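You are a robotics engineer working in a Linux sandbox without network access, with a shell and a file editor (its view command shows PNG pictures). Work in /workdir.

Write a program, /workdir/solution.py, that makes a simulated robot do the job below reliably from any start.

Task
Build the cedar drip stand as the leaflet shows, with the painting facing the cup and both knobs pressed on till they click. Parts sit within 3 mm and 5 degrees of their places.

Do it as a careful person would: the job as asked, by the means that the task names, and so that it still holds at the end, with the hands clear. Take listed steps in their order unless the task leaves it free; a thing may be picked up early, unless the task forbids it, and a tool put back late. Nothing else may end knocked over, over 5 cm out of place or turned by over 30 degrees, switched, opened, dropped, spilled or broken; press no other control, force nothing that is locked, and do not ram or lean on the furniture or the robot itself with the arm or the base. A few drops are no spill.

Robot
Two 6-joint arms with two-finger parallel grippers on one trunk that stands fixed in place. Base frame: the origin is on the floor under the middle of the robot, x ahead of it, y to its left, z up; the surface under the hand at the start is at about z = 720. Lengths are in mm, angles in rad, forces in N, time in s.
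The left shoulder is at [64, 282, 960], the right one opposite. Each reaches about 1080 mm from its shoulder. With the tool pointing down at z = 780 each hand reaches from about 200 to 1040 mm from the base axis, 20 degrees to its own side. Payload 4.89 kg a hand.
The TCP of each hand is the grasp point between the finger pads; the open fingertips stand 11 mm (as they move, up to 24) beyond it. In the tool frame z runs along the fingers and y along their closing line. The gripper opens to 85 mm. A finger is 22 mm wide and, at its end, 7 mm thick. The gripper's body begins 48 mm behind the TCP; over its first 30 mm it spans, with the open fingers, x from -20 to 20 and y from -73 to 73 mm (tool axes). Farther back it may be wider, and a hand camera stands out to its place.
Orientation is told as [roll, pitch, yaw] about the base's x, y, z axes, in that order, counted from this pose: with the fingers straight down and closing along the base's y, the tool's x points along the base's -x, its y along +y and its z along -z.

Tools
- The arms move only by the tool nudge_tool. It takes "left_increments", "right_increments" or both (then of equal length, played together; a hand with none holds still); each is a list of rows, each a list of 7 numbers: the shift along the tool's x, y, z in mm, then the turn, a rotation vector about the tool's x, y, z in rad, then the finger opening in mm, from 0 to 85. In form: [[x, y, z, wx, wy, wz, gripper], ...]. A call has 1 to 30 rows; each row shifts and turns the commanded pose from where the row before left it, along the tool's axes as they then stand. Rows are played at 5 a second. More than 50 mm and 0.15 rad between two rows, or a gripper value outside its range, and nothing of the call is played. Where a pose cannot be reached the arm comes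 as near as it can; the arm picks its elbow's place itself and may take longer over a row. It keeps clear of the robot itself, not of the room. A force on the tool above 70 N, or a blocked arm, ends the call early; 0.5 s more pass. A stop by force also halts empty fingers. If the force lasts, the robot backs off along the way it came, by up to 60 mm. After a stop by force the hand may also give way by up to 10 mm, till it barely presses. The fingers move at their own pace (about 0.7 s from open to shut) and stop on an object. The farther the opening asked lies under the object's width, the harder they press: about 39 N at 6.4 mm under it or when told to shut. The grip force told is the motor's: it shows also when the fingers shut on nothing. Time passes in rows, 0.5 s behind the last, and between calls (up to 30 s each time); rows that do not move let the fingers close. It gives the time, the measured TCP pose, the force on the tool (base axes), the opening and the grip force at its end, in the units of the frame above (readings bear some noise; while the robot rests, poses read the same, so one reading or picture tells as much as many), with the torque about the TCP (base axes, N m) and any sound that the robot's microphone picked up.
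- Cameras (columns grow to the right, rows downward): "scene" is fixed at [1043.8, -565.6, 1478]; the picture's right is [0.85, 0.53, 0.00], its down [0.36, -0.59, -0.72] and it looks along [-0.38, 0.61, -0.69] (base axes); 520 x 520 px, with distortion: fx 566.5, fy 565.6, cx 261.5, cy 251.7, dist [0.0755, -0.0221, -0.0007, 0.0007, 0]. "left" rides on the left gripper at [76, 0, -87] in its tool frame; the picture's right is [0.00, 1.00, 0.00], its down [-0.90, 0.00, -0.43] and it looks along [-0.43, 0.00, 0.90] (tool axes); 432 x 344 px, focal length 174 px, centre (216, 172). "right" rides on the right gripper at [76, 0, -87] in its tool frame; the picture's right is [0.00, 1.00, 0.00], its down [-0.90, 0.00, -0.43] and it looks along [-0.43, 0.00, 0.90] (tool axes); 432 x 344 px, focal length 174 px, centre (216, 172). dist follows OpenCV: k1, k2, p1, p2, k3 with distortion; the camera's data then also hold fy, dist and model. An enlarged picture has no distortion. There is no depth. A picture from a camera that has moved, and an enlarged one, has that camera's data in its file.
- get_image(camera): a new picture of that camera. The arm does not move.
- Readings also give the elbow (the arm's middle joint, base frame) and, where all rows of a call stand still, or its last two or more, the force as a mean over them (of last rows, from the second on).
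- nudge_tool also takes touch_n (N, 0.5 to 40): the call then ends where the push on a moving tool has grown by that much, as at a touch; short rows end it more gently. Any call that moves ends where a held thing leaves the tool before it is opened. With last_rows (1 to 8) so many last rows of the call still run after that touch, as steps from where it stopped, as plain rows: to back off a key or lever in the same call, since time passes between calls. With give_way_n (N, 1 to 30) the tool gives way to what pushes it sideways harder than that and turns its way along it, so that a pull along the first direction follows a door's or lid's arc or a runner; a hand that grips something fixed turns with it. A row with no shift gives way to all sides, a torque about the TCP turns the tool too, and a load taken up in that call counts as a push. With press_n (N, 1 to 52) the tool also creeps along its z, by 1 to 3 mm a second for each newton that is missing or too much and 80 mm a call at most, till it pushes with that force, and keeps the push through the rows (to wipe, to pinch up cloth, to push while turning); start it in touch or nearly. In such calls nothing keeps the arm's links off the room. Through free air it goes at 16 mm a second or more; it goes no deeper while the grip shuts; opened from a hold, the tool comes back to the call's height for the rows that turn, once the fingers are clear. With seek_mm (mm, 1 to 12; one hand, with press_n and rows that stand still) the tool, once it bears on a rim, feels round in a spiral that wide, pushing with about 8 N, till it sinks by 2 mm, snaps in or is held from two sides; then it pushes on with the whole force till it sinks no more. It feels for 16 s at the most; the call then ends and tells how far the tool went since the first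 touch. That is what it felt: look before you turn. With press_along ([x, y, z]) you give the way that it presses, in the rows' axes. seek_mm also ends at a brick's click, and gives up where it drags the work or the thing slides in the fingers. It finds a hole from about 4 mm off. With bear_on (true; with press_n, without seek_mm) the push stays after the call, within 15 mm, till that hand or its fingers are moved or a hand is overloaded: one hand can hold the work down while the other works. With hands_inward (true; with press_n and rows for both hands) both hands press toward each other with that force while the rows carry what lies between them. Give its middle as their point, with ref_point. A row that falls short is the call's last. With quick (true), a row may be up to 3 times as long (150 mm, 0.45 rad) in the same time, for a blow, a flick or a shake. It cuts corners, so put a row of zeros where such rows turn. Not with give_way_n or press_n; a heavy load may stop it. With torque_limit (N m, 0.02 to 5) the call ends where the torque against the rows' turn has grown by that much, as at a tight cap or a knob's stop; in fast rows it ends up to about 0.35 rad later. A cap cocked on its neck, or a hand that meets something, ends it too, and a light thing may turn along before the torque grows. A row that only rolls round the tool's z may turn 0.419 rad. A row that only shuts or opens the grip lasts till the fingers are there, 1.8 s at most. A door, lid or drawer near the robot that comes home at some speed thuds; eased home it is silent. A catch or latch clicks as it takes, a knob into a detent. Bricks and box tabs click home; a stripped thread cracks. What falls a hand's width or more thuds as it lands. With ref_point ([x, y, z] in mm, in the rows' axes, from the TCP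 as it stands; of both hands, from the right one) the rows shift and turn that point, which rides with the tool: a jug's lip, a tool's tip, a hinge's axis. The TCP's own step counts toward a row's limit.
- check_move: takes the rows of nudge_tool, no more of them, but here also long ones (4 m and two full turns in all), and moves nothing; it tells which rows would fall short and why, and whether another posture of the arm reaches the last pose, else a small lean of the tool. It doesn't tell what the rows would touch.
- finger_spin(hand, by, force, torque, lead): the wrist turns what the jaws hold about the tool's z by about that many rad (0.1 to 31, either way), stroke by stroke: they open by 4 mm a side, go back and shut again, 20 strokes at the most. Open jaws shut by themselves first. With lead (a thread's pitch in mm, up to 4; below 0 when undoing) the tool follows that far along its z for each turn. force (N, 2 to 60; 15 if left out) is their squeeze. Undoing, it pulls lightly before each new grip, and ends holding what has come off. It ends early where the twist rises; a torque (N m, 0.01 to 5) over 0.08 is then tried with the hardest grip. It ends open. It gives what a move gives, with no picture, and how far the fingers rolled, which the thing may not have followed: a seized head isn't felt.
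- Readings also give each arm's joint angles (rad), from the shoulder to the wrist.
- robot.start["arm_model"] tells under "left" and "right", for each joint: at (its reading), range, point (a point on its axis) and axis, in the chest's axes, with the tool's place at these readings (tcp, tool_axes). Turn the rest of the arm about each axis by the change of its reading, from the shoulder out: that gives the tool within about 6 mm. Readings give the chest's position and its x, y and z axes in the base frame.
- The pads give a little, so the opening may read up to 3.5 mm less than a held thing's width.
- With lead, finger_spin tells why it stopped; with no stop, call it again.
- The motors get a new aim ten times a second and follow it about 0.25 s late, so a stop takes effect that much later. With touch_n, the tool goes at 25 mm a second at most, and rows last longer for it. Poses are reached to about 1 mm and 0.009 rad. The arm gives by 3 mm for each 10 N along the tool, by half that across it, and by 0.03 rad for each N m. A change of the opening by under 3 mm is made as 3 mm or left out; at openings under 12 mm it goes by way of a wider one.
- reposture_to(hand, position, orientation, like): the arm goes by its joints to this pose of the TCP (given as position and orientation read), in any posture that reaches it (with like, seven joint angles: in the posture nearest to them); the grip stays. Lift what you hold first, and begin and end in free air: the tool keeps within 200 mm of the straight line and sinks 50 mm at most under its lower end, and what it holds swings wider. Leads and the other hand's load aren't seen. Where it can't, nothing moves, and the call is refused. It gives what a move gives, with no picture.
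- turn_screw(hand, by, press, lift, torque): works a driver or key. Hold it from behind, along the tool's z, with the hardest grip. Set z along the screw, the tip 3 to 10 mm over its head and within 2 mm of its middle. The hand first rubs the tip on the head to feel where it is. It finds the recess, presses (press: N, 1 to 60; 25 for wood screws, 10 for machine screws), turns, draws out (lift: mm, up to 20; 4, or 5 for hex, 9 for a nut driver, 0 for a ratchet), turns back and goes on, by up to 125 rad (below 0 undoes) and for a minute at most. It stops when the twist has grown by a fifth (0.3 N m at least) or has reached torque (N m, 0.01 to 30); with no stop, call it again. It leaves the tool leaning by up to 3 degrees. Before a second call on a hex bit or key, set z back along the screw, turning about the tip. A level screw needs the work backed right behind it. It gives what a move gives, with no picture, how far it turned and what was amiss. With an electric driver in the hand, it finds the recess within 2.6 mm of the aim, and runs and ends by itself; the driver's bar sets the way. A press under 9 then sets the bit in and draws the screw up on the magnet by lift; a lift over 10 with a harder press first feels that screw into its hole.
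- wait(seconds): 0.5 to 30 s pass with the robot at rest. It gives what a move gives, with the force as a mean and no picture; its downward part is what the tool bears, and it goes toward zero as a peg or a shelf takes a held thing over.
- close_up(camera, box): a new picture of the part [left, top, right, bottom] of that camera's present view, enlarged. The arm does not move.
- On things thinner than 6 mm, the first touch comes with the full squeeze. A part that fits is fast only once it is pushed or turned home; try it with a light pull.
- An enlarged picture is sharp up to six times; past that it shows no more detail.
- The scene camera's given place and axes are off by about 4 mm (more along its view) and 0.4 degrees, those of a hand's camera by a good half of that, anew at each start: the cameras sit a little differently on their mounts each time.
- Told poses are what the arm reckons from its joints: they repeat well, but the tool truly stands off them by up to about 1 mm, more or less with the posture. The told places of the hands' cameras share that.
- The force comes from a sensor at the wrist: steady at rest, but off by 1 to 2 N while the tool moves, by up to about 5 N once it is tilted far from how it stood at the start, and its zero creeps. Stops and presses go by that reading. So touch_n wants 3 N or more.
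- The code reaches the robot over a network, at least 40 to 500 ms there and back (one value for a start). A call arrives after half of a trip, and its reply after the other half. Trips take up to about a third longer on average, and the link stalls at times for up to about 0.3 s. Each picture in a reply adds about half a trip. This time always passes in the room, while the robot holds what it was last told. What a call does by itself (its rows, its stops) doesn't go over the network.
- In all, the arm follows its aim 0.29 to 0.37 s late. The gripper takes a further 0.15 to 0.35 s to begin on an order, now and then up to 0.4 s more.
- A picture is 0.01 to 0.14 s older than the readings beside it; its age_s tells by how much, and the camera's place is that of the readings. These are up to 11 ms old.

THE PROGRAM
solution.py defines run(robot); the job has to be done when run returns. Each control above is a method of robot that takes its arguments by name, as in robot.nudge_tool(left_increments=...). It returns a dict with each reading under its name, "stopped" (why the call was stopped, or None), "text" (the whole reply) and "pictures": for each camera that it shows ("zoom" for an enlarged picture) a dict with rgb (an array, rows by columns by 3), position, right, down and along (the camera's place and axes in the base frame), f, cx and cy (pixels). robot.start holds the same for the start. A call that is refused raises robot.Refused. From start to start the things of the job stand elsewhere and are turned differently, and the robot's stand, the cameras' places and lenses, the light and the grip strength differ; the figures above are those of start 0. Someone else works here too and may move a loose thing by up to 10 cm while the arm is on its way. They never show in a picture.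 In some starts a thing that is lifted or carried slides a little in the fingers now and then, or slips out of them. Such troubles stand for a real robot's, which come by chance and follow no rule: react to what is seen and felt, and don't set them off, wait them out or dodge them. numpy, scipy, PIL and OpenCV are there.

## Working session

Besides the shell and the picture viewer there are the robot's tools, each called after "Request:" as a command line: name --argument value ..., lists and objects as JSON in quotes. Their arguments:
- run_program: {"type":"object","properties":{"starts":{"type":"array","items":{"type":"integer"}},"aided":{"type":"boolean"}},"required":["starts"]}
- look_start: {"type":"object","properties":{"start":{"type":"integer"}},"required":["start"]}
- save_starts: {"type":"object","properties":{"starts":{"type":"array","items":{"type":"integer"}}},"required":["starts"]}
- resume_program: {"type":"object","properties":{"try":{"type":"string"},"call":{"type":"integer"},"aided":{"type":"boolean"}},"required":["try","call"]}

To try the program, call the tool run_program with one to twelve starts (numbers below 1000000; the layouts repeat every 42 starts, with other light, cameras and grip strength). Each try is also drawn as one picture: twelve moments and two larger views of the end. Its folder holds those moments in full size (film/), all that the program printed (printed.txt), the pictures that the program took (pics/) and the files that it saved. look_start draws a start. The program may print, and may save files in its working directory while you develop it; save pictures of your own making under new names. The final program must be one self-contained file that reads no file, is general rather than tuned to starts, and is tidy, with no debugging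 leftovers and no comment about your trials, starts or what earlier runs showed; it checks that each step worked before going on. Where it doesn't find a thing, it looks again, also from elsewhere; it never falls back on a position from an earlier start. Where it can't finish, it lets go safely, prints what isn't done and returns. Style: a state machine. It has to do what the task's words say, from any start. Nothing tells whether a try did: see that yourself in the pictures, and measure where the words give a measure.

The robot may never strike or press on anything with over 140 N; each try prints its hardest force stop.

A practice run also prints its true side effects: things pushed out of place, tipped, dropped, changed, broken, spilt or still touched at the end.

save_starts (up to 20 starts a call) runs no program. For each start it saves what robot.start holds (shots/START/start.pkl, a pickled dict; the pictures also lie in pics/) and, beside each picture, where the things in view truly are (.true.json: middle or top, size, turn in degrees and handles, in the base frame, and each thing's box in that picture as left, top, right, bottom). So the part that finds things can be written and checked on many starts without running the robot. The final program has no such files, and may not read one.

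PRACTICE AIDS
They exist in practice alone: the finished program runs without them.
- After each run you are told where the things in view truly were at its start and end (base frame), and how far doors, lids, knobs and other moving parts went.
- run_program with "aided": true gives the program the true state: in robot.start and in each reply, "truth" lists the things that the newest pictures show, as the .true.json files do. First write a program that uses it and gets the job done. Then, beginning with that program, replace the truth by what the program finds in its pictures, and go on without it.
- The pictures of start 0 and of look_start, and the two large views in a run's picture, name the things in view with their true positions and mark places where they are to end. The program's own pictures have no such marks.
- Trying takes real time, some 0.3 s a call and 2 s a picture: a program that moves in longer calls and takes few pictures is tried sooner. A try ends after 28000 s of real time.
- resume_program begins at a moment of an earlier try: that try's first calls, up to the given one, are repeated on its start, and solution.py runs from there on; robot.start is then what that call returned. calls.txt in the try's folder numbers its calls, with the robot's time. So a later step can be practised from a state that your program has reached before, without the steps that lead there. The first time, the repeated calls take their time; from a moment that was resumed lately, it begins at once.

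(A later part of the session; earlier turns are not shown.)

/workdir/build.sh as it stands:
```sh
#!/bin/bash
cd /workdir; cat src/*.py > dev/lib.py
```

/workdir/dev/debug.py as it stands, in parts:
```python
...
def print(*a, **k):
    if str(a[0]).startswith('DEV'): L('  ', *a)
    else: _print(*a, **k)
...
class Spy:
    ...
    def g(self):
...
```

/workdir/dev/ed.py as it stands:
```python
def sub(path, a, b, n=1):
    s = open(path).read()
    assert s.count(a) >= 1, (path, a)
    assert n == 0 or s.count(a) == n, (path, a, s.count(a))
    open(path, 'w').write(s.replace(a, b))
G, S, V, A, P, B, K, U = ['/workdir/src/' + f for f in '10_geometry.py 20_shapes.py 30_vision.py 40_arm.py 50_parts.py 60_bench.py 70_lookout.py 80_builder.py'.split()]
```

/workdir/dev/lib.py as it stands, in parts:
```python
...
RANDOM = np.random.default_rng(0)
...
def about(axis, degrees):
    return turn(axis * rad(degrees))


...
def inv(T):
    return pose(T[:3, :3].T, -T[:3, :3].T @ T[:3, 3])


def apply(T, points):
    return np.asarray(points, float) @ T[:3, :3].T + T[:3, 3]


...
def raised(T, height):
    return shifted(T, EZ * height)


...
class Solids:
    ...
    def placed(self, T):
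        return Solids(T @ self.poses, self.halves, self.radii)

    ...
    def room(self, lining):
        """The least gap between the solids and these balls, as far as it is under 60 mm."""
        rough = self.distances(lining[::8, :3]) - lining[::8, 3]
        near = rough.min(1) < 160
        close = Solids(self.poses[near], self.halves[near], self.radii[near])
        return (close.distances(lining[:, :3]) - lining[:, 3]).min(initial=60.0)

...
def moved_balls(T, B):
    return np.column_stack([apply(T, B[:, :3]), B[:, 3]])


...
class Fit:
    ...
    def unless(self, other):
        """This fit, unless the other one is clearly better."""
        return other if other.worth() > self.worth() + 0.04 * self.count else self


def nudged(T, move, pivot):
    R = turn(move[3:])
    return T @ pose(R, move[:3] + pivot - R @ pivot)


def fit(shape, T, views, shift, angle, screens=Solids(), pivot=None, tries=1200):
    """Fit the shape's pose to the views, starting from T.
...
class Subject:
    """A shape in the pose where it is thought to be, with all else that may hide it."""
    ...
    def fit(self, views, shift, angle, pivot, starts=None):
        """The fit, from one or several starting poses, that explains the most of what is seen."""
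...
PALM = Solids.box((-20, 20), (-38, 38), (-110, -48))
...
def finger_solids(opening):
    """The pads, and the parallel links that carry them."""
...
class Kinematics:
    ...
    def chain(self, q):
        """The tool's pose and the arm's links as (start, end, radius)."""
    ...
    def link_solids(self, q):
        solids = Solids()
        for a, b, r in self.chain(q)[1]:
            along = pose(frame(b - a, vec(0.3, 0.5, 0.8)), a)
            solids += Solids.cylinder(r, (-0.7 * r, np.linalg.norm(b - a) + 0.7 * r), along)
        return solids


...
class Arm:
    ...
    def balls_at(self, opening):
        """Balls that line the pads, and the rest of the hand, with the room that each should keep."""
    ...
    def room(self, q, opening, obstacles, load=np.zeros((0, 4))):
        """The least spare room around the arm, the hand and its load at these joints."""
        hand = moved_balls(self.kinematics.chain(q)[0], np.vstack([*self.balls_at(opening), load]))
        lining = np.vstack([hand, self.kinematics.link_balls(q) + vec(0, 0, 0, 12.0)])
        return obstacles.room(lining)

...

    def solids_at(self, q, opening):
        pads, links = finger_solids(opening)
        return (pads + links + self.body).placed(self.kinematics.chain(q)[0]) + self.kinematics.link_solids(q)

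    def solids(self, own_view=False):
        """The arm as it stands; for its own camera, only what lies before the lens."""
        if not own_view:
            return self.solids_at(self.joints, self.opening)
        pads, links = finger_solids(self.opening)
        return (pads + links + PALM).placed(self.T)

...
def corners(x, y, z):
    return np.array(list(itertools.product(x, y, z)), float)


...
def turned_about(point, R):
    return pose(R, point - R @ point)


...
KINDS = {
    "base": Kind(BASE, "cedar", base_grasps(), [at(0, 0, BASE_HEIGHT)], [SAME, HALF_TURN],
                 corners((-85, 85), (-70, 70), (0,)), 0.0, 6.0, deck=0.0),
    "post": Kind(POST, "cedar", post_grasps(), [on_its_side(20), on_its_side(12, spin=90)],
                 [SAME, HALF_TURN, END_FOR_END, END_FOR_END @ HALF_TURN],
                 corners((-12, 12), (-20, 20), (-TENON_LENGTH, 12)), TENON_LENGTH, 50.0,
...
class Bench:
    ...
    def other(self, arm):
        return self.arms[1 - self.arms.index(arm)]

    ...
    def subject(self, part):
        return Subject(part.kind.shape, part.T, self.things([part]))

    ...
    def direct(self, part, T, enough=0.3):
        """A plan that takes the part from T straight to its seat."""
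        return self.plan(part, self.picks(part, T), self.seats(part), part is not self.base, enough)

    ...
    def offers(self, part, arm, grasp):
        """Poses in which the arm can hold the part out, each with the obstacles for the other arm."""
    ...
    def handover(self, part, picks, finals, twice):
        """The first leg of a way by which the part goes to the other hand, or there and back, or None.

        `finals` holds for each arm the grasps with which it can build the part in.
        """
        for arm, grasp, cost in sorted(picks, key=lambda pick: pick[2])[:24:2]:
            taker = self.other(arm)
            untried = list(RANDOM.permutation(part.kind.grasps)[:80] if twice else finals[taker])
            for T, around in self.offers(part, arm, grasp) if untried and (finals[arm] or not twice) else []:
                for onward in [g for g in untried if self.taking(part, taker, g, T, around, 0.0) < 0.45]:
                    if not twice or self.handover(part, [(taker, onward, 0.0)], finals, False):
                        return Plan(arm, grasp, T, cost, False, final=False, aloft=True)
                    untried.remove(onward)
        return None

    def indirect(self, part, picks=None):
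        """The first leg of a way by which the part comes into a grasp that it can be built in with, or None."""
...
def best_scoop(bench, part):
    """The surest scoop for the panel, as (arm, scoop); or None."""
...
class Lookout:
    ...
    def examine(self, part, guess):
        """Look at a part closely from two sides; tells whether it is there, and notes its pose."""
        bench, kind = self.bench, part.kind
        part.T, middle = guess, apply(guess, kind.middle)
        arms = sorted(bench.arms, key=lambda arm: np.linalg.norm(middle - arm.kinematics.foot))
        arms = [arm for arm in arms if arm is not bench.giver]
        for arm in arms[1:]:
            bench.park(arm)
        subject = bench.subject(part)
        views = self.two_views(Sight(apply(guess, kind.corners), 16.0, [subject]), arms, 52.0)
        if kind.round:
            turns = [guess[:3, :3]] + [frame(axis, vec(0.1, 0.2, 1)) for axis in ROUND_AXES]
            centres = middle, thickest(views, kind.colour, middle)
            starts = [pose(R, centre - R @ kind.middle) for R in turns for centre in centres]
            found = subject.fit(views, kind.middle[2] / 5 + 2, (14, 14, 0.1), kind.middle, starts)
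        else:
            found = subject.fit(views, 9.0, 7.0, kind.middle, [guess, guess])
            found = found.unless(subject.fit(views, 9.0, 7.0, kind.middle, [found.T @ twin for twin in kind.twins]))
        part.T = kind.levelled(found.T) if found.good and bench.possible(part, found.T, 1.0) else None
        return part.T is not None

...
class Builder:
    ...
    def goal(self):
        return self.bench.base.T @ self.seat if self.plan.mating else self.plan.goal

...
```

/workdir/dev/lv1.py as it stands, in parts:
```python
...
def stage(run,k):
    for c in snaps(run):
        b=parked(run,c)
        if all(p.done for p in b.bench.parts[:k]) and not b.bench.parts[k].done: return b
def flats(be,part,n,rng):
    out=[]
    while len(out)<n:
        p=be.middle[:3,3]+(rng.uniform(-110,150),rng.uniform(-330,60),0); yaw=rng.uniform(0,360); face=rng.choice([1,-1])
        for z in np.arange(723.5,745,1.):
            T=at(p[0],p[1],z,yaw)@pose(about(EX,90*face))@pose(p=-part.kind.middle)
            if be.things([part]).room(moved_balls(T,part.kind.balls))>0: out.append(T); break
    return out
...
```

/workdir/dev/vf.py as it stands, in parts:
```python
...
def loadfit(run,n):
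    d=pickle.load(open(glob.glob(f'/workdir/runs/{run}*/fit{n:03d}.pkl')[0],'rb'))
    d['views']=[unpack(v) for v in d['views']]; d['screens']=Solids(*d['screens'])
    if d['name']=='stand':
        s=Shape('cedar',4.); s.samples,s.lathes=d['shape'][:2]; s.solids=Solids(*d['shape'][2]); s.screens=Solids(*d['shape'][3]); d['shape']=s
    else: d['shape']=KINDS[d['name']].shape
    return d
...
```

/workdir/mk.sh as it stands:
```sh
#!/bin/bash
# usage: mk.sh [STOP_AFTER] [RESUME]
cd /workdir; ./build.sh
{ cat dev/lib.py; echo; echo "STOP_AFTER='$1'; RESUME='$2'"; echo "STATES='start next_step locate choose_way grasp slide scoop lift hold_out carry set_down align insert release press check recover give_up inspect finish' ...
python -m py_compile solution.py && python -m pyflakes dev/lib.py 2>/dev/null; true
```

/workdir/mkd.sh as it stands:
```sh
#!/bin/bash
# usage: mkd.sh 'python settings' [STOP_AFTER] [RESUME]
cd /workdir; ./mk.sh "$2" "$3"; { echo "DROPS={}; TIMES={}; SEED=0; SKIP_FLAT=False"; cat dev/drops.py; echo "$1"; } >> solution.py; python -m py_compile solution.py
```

View /workdir/pics/m1.png

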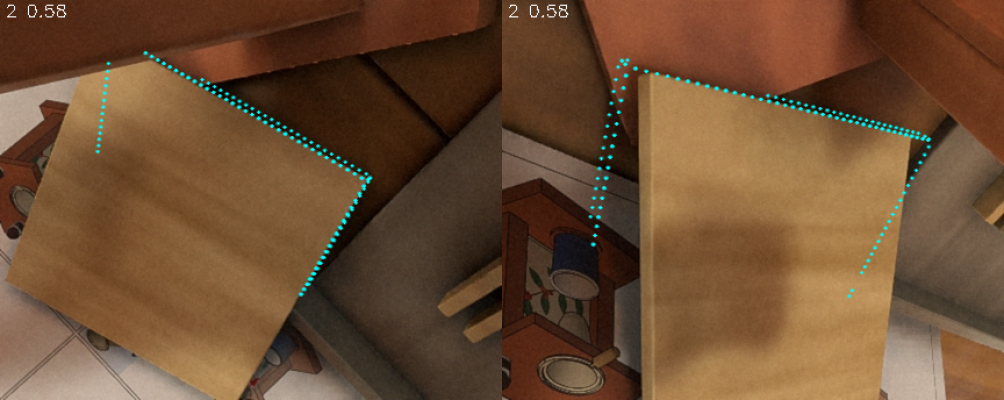

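View /workdir/pics/m.png

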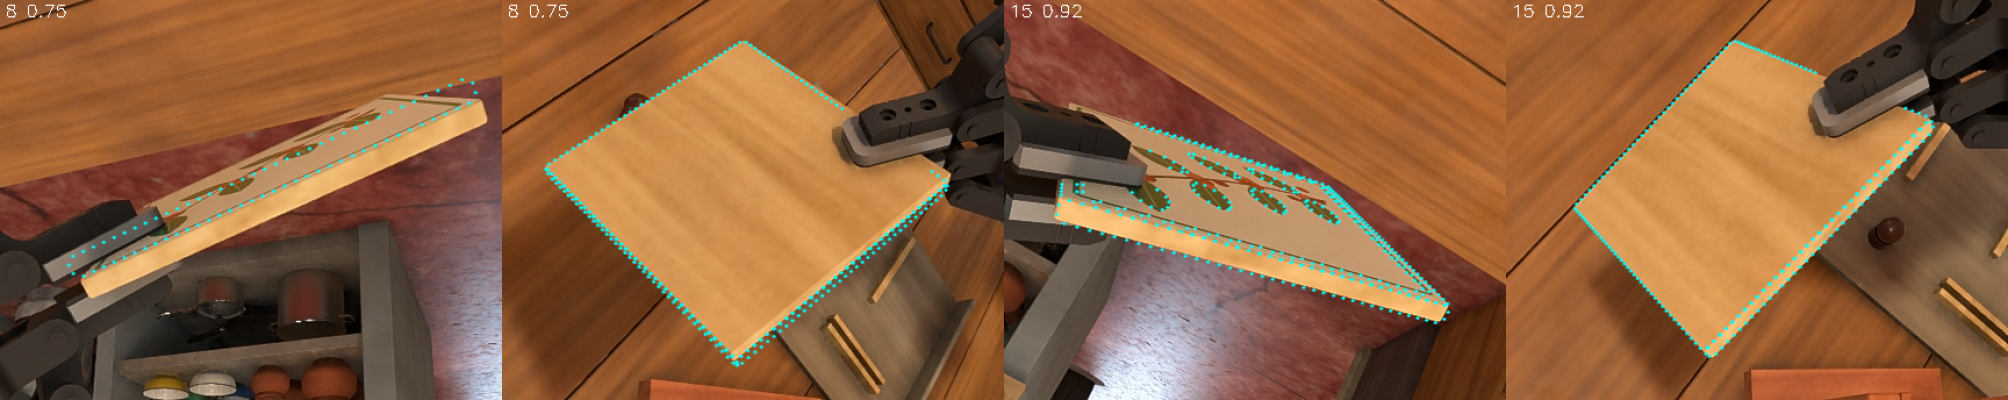

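```bash
cd /workdir/dev; cat > /tmp/e1.py <<'E'
from ed import *
sub(K,'''            found = found.unless(subject.fit(views, 9.0, 7.0, kind.middle, [found.T @ twin for twin in kind.twins]))
''','''            if found.share < 0.72:
                moves = RANDOM.normal(size=(24, 6)) * (10, 10, 10, 0.25, 0.25, 0.25)
                found = found.unless(subject.fit(views, 9.0, 7.0, kind.middle, [nudged(found.T, m, kind.middle) for m in moves]))
            starts = [T @ twin for T in (found.T, guess) for twin in kind.twins]
            found = found.unless(subject.fit(views, 9.0, 7.0, kind.middle, starts))
''')
sub(B,'''        for arm, grasp, cost in sorted(picks, key=lambda pick: pick[2])[:24:2]:
            taker = self.other(arm)
            untried = list(RANDOM.permutation(part.kind.grasps)[:80] if twice else finals[taker])
            for T, around in self.offers(part, arm, grasp) if untried and (finals[arm] or not twice) else []:
''','''        rounds = 3 if twice else 16
        for arm, grasp, cost in sorted(picks, key=lambda pick: pick[2] + RANDOM.random()):
            taker, hand = self.other(arm), arm.hand(grasp.width + 16).placed(grasp.T)
            untried = finals[taker] if not twice else RANDOM.permutation(part.kind.grasps)[:120] if finals[arm] else []
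            untried = [g for g in untried if hand.room(moved_balls(g.T, np.vstack(taker.balls_at(g.opening)))) > 8]
            rounds -= bool(untried)
            for T, around in self.offers(part, arm, grasp) if untried and rounds >= 0 else []:
''')
sub(A,'''    def solids_at(self, q, opening):
        pads, links = finger_solids(opening)
        return (pads + links + self.body).placed(self.kinematics.chain(q)[0]) + self.kinematics.link_solids(q)
''','''    def hand(self, opening):
        return sum(finger_solids(opening), self.body)

    def solids_at(self, q, opening):
        return self.hand(opening).placed(self.kinematics.chain(q)[0]) + self.kinematics.link_solids(q)
''')
sub(A,'''        pads, links = finger_solids(self.opening)
        return (pads + links + PALM).placed(self.T)''','''        return sum(finger_solids(self.opening), PALM).placed(self.T)''')
E
PYTHONPATH=. python /tmp/e1.py; cd ..; ./build.sh; cd dev; cat vf.py | head -20; cat > n3.py <<'E'
from lv3 import *
# hand-over from scoop grasps at random flat poses
rng=np.random.default_rng(5)
for run in ['018_start6','021_start1','018_start2','021_start8']:
    b=stage(run,3); be=b.bench; part=be.parts[3]
    for T in flats(be,part,4,rng):
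        part.T=T; be.giver=None
        for a in be.arms: a.aim=a.kinematics.chain(a.park)[0]; a.readings[a.name+'_opening']=85.
        r=best_scoop(be,part)
        if not r: print(run,'no scoop',(apply(T,part.kind.middle)-be.middle[:3,3]).round()); continue
        arm,sc=r; part.T=raised(sc.entry[1]@inv(sc.grasp.T),sc.swing+35); t=time.time(); p=be.indirect(part,[(arm,sc.grasp,0.)]); out=[]
        for leg in range(4):
            out.append(f'{time.time()-t:.0f}s '+('None' if not p else f'{p.arm.name[0]}{p.grasp.T[:3,3].round().astype(int).tolist()}'+('F' if p.final else ''))); t=time.time()
            if not p or p.final: break
            for a in be.arms: a.aim=a.kinematics.chain(a.park)[0]; a.readings[a.name+'_opening']=85.
            part.T=nudged(p.goal,rng.normal(size=6)*(2,2,2,.02,.02,.02),p.grasp.T[:3,3]); be.giver=p.arm; p.arm.aim=p.goal@p.grasp.T; p.arm.readings[p.arm.name+'_opening']=6.
            p=be.direct(part,part.T) or be.indirect(part)
        print(run,out)
E
python n3.py
```

```text
from util import *
import sys
def unpack(d):
    T=d['T']; v=View(dict(along=T[:3,2],down=T[:3,1],position=T[:3,3],f=d['f'],cx=d['centre'][0],cy=d['centre'][1],rgb=d['rgb']),d['tint'])
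    v.screens=Solids(*d['screens']); return v
def loadfit(run,n):
    d=pickle.load(open(glob.glob(f'/workdir/runs/{run}*/fit{n:03d}.pkl')[0],'rb'))
    d['views']=[unpack(v) for v in d['views']]; d['screens']=Solids(*d['screens'])
    if d['name']=='stand':
        s=Shape('cedar',4.); s.samples,s.lathes=d['shape'][:2]; s.solids=Solids(*d['shape'][2]); s.screens=Solids(*d['shape'][3]); d['shape']=s
    else: d['shape']=KINDS[d['name']].shape
    return d
if __name__=='__main__':
    ims=[]
    for n in map(int,sys.argv[2:]):
        d=loadfit(sys.argv[1],n)
        for v in d['views']:
            im=overlay(v,[(d['shape'],d['found'])],1,d['screens']); cv2.putText(im,f"{n} {d['share']:.2f}",(4,14),0,.5,(255,255,255)); ims.append(cv2.resize(im,(int(im.shape[1]*400/im.shape[0]),400),interpolation=cv2.INTER_AREA))
    sheet(ims,min(len(ims),4))
018_start6 ['1s r[22, 0, 135]', '1s l[55, 0, 65]', '0s r[0, 0, 120]F']
018_start6 ['1s r[-22, 0, -15]', '1s l[52, 0, 0]', '0s r[0, 0, 120]F']
018_start6 ['1s r[-7, 0, 124]', '1s l[-55, 0, 92]', '0s r[0, 0, 120]F']
018_start6 ['3s r[51, 0, -11]', '2s l[-57, 0, 60]', '0s r[0, 0, 120]F']
021_start1 ['1s r[72, 0, 89]', '0s l[0, 0, 120]F']
021_start1 ['2s l[0, 0, -9]', '1s r[57, 0, 60]', '0s l[0, 0, 120]F']
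021_start1 ['1s r[-7, 0, -11]', '0s l[0, 0, 120]F']
021_start1 ['1s r[66, 0, 45]', '0s l[0, 0, 120]F']
018_start2 ['1s r[22, 0, -15]', '1s l[57, 0, 60]', '0s r[0, 0, 120]F']
018_start2 ['1s r[-72, 0, 53]', '1s l[-33, 0, 116]', '0s r[16, 0, 120]F']
018_start2 ['1s r[13, 0, -11]', '1s l[-55, 0, 55]', '0s r[0, 0, 120]F']
018_start2 ['1s r[70, 0, 60]', '2s l[52, 0, 120]', '0s r[0, 0, 120]F']
021_start8 ['1s r[-51, 0, -17]', '1s l[-55, 0, 55]', '0s r[0, 0, 120]F']
021_start8 ['1s r[-13, 0, -11]', '1s l[55, 0, 55]', '1s r[0, 0, 120]', '1s l[-55, 0, 92]']
021_start8 ['1s r[0, 0, -17]', '1s l[-55, 0, 65]', '0s r[0, 0, 120]F']
021_start8 ['1s r[29, 0, -17]', '0s l[0, 0, 120]F']
```

```bash
cd /workdir/dev; cat > n4.py <<'E'
from vf import *
import time
for run,n in (('030_start1',1),('029_start2',7)):
  d=loadfit(run,n); kind=KINDS[d['name']]; views=d['views']; guess=d['T']; subject=Subject(kind.shape,guess,d['screens'])
  for k in range(4):
    t=time.time(); found=subject.fit(views,9.,7.,kind.middle,[guess,guess]); s0=found.share
    if found.share<0.72:
        moves=RANDOM.normal(size=(24,6))*(10,10,10,.25,.25,.25)
        found=found.unless(subject.fit(views,9.,7.,kind.middle,[nudged(found.T,m,kind.middle) for m in moves]))
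    found=found.unless(subject.fit(views,9.,7.,kind.middle,[T@tw for T in (found.T,guess) for tw in kind.twins]))
    print(run,round(s0,2),round(found.share,2),found.count,apply(found.T,kind.middle).round(1),found.T[:3,1].round(2),round(time.time()-t,1))
E
python n4.py; cd ..; cp -r src bak/src_031; ./mkd.sh "DROPS=dict(post=.3,panel=.8,cup=.6,top=.6,knob=.5,sock=.8); TIMES={}; SEED=2"
```

```text
030_start1 0.54 0.6 360 [540.   11.4 744.3] [ 0.15 -0.09  0.99] 3.4
030_start1 0.54 0.59 331 [538.6  11.4 741.4] [ 0.16 -0.06  0.99] 3.5
030_start1 0.56 0.62 347 [539.5  11.6 743. ] [ 0.14 -0.09  0.99] 3.0
030_start1 0.55 0.61 358 [539.9  10.9 746.5] [ 0.22 -0.06  0.97] 3.3
029_start2 0.84 0.96 665 [ 949.7 -121.9  937.3] [0.69 0.18 0.7 ] 1.7
029_start2 0.75 0.96 665 [ 949.7 -121.9  937.3] [0.69 0.18 0.7 ] 1.5
029_start2 0.8 0.96 665 [ 949.7 -121.9  937.3] [0.69 0.18 0.7 ] 2.1
029_start2 0.96 0.96 665 [ 949.7 -121.9  937.3] [0.69 0.18 0.7 ] 1.8
```

```bash
cd /workdir/dev; cat > /tmp/e1.py <<'E'
from ed import *
sub(K,'''                moves = RANDOM.normal(size=(24, 6)) * (10, 10, 10, 0.25, 0.25, 0.25)
                found = found.unless(subject.fit(views, 9.0, 7.0, kind.middle, [nudged(found.T, m, kind.middle) for m in moves]))
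''','''                starts = [found.T @ turned_about(corner, about(axis, angle)) for corner in kind.corners[[0, 3, 5, 6]]
                          for axis in (EX, EY, EZ) for angle in (-28, -14, 14, 28)]
                found = found.unless(subject.fit(views, 9.0, 7.0, kind.middle, starts))
''')
sub('n4.py','''        moves=RANDOM.normal(size=(24,6))*(10,10,10,.25,.25,.25)
        found=found.unless(subject.fit(views,9.,7.,kind.middle,[nudged(found.T,m,kind.middle) for m in moves]))''','''        found=found.unless(subject.fit(views,9.,7.,kind.middle,[found.T @ turned_about(corner, about(axis, angle)) for corner in kind.corners[[0, 3, 5, 6]] for axis in (EX, EY, EZ) for angle in (-28, -14, 14, 28)]))''')
E
PYTHONPATH=. python /tmp/e1.py; python n4.py | head -4; cd ..; ./mkd.sh "DROPS=dict(post=.3,panel=.8,cup=.6,top=.6,knob=.5,sock=.8); TIMES={}; SEED=2"
```

```text
030_start1 0.54 0.62 290 [543.4   9.1 758.1] [0.55 0.06 0.83] 4.7
030_start1 0.54 0.93 290 [548.3   8.7 768. ] [ 0.59 -0.12  0.8 ] 4.4
030_start1 0.58 0.93 290 [548.3   8.7 768. ] [ 0.59 -0.12  0.8 ] 4.5
030_start1 0.57 0.93 290 [548.3   8.7 768. ] [ 0.59 -0.12  0.8 ] 4.4
```

```bash
cd /workdir && ls && wc -l src/*.py solution.py && cat mkd.sh mk.sh build.sh && cat dev/drops.py
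```

```text
__pycache__
bak
build.sh
dev
mk.sh
mkd.sh
mont.py
pics
runs
shots
solution.py
src
start0
tab.py
   198 src/10_geometry.py
   250 src/20_shapes.py
   345 src/30_vision.py
   283 src/40_arm.py
   219 src/50_parts.py
   404 src/60_bench.py
    84 src/65_lever.py
   275 src/70_lookout.py
   560 src/80_builder.py
  2787 solution.py
  5405 total
#!/bin/bash
# usage: mkd.sh 'python settings' [STOP_AFTER] [RESUME]
cd /workdir; ./mk.sh "$2" "$3"; { echo "DROPS={}; TIMES={}; SEED=0; SKIP_FLAT=False"; cat dev/drops.py; echo "$1"; } >> solution.py; python -m py_compile solution.py
#!/bin/bash
# usage: mk.sh [STOP_AFTER] [RESUME]
cd /workdir; ./build.sh
{ cat dev/lib.py; echo; echo "STOP_AFTER='$1'; RESUME='$2'"; echo "STATES='start next_step locate choose_way grasp slide scoop lift hold_out carry set_down align insert release press check recover give_up inspect finish'.split()"; cat dev/debug.py; } > solution.py
python -m py_compile solution.py && python -m pyflakes dev/lib.py 2>/dev/null; true
#!/bin/bash
cd /workdir; cat src/*.py > dev/lib.py

# ---- practice harness: opens the fingers in mid carry
HR = None
DROPPED = {}
_play = Arm.play
def play(self, poses, *a, **k):
    b = DEV.get('b')
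    if DEV.get('armed') and b.hold is not None and self is b.arm:
        if DEV['armed'] == 'lift' and k.get('step') == 12.0: DEV['open_at'] = 1 + int(HR.integers(0, 3)); DEV['armed'] = None
        elif len(poses) > 5: DEV['open_at'] = int(HR.integers(0, len(poses) - 2)); DEV['armed'] = None
    return _play(self, poses, *a, **k)
Arm.play = play
_get = Spy.__getattr__
def get(s, k):
    call = _get(s, k)
    def wrapped(**kw):
        if k == 'nudge_tool' and DEV.get('open_at') is not None:
            key = next(x for x in kw if 'incr' in x); rows = [list(r) for r in kw[key]]; at_ = DEV['open_at']
            if at_ < len(rows):
                if at_ + 4 > len(rows) and len(rows) <= 26: rows += [[0.] * 6 + rows[-1][6:] for _ in range(4)]
                at_ = min(at_, len(rows) - 4)
                for r in rows[at_:at_ + 3]: r[6] = min(85., r[6] + 26)
                L('   HARNESS opens at row', at_, 'of', len(rows)); DEV['open_at'] = None; kw[key] = rows
            else: DEV['open_at'] -= len(rows)
        out = call(**kw)
        for t in (out.get('truth') or []):
            if isinstance(t, dict) and 'centre' in t:
                seen = DEV.setdefault('truth', {}).setdefault(t['name'], [])
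                row = (t['centre'], t.get('yaw'), t.get('tilt'))
                if row not in seen:
                    seen.append(row)
                    if len(seen) > 1 and DEV['b'].hold is None and any(w in t['name'] for w in ('post', 'panel', 'cup', 'top', 'knob', 'sock', 'base')): L('      TRUE', t['name'], *row)
        return out
    return wrapped
Spy.__getattr__ = get
_grasp = Builder.lift
def grasp(self):
    global HR
    DEV['b'] = self
    if HR is None: HR = np.random.default_rng(int(abs(sum(self.bench.arms[0].robot.start['left_position'])) * 10) + SEED)
    kind = next(k for k, v in KINDS.items() if v is self.part.kind); DEV['armed'] = None
    if DROPPED.get(self.part.name, 0) < TIMES.get(kind, 1) and HR.random() < DROPS.get(kind, 0):
        DROPPED[self.part.name] = DROPPED.get(self.part.name, 0) + 1; DEV['armed'] = 'lift' if HR.random() < 0.15 and not self.bench.giver else 'carry'
    return _grasp(self)
Builder.lift = grasp
_init = Builder.__init__
def init(self, robot): DEV['b'] = self; _init(self, robot)
Builder.__init__ = init
_give_up = Builder.give_up
def give_up(self):
    part = self.part
    if part is not None and part.name == STOP_AFTER: return _give_up(self)
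    if part is not None and self.hold is None and part.kind.colour != 'cedar' and part in self.bench.parts:
        print('ABANDONED', part.name); L('ABANDONED', part.name, _show(part.T))
        if part.T is not None: self.bench.fixtures += part.solids()
        self.bench.parts.remove(part); self.setbacks = 0; self.escape = None
        return self.next_step
    return _give_up(self)
Builder.give_up = give_up
_choose = Builder.choose_way
def choose_way(self):
    pickle.dump(_snapshot(self), open(f'way{DEV["calls"]}.pkl', 'wb'))
    if SKIP_FLAT and self.part.kind is KINDS['panel'] and tilt_of(self.part.T) > 30: return self.give_up
    return _choose(self)
Builder.choose_way = choose_way
MOST_SETBACKS = 7; MOST_GRASPS = 12
_choose2 = Builder.choose_way
def choose_way(self):
    try: out = _choose2(self); DEV['stuck'] = 0; return out
    except Setback:
        DEV['stuck'] = DEV.get('stuck', 0) + 1
        if DEV['stuck'] >= 2: DEV['stuck'] = 0; return self.give_up
        raise
Builder.choose_way = choose_way
```

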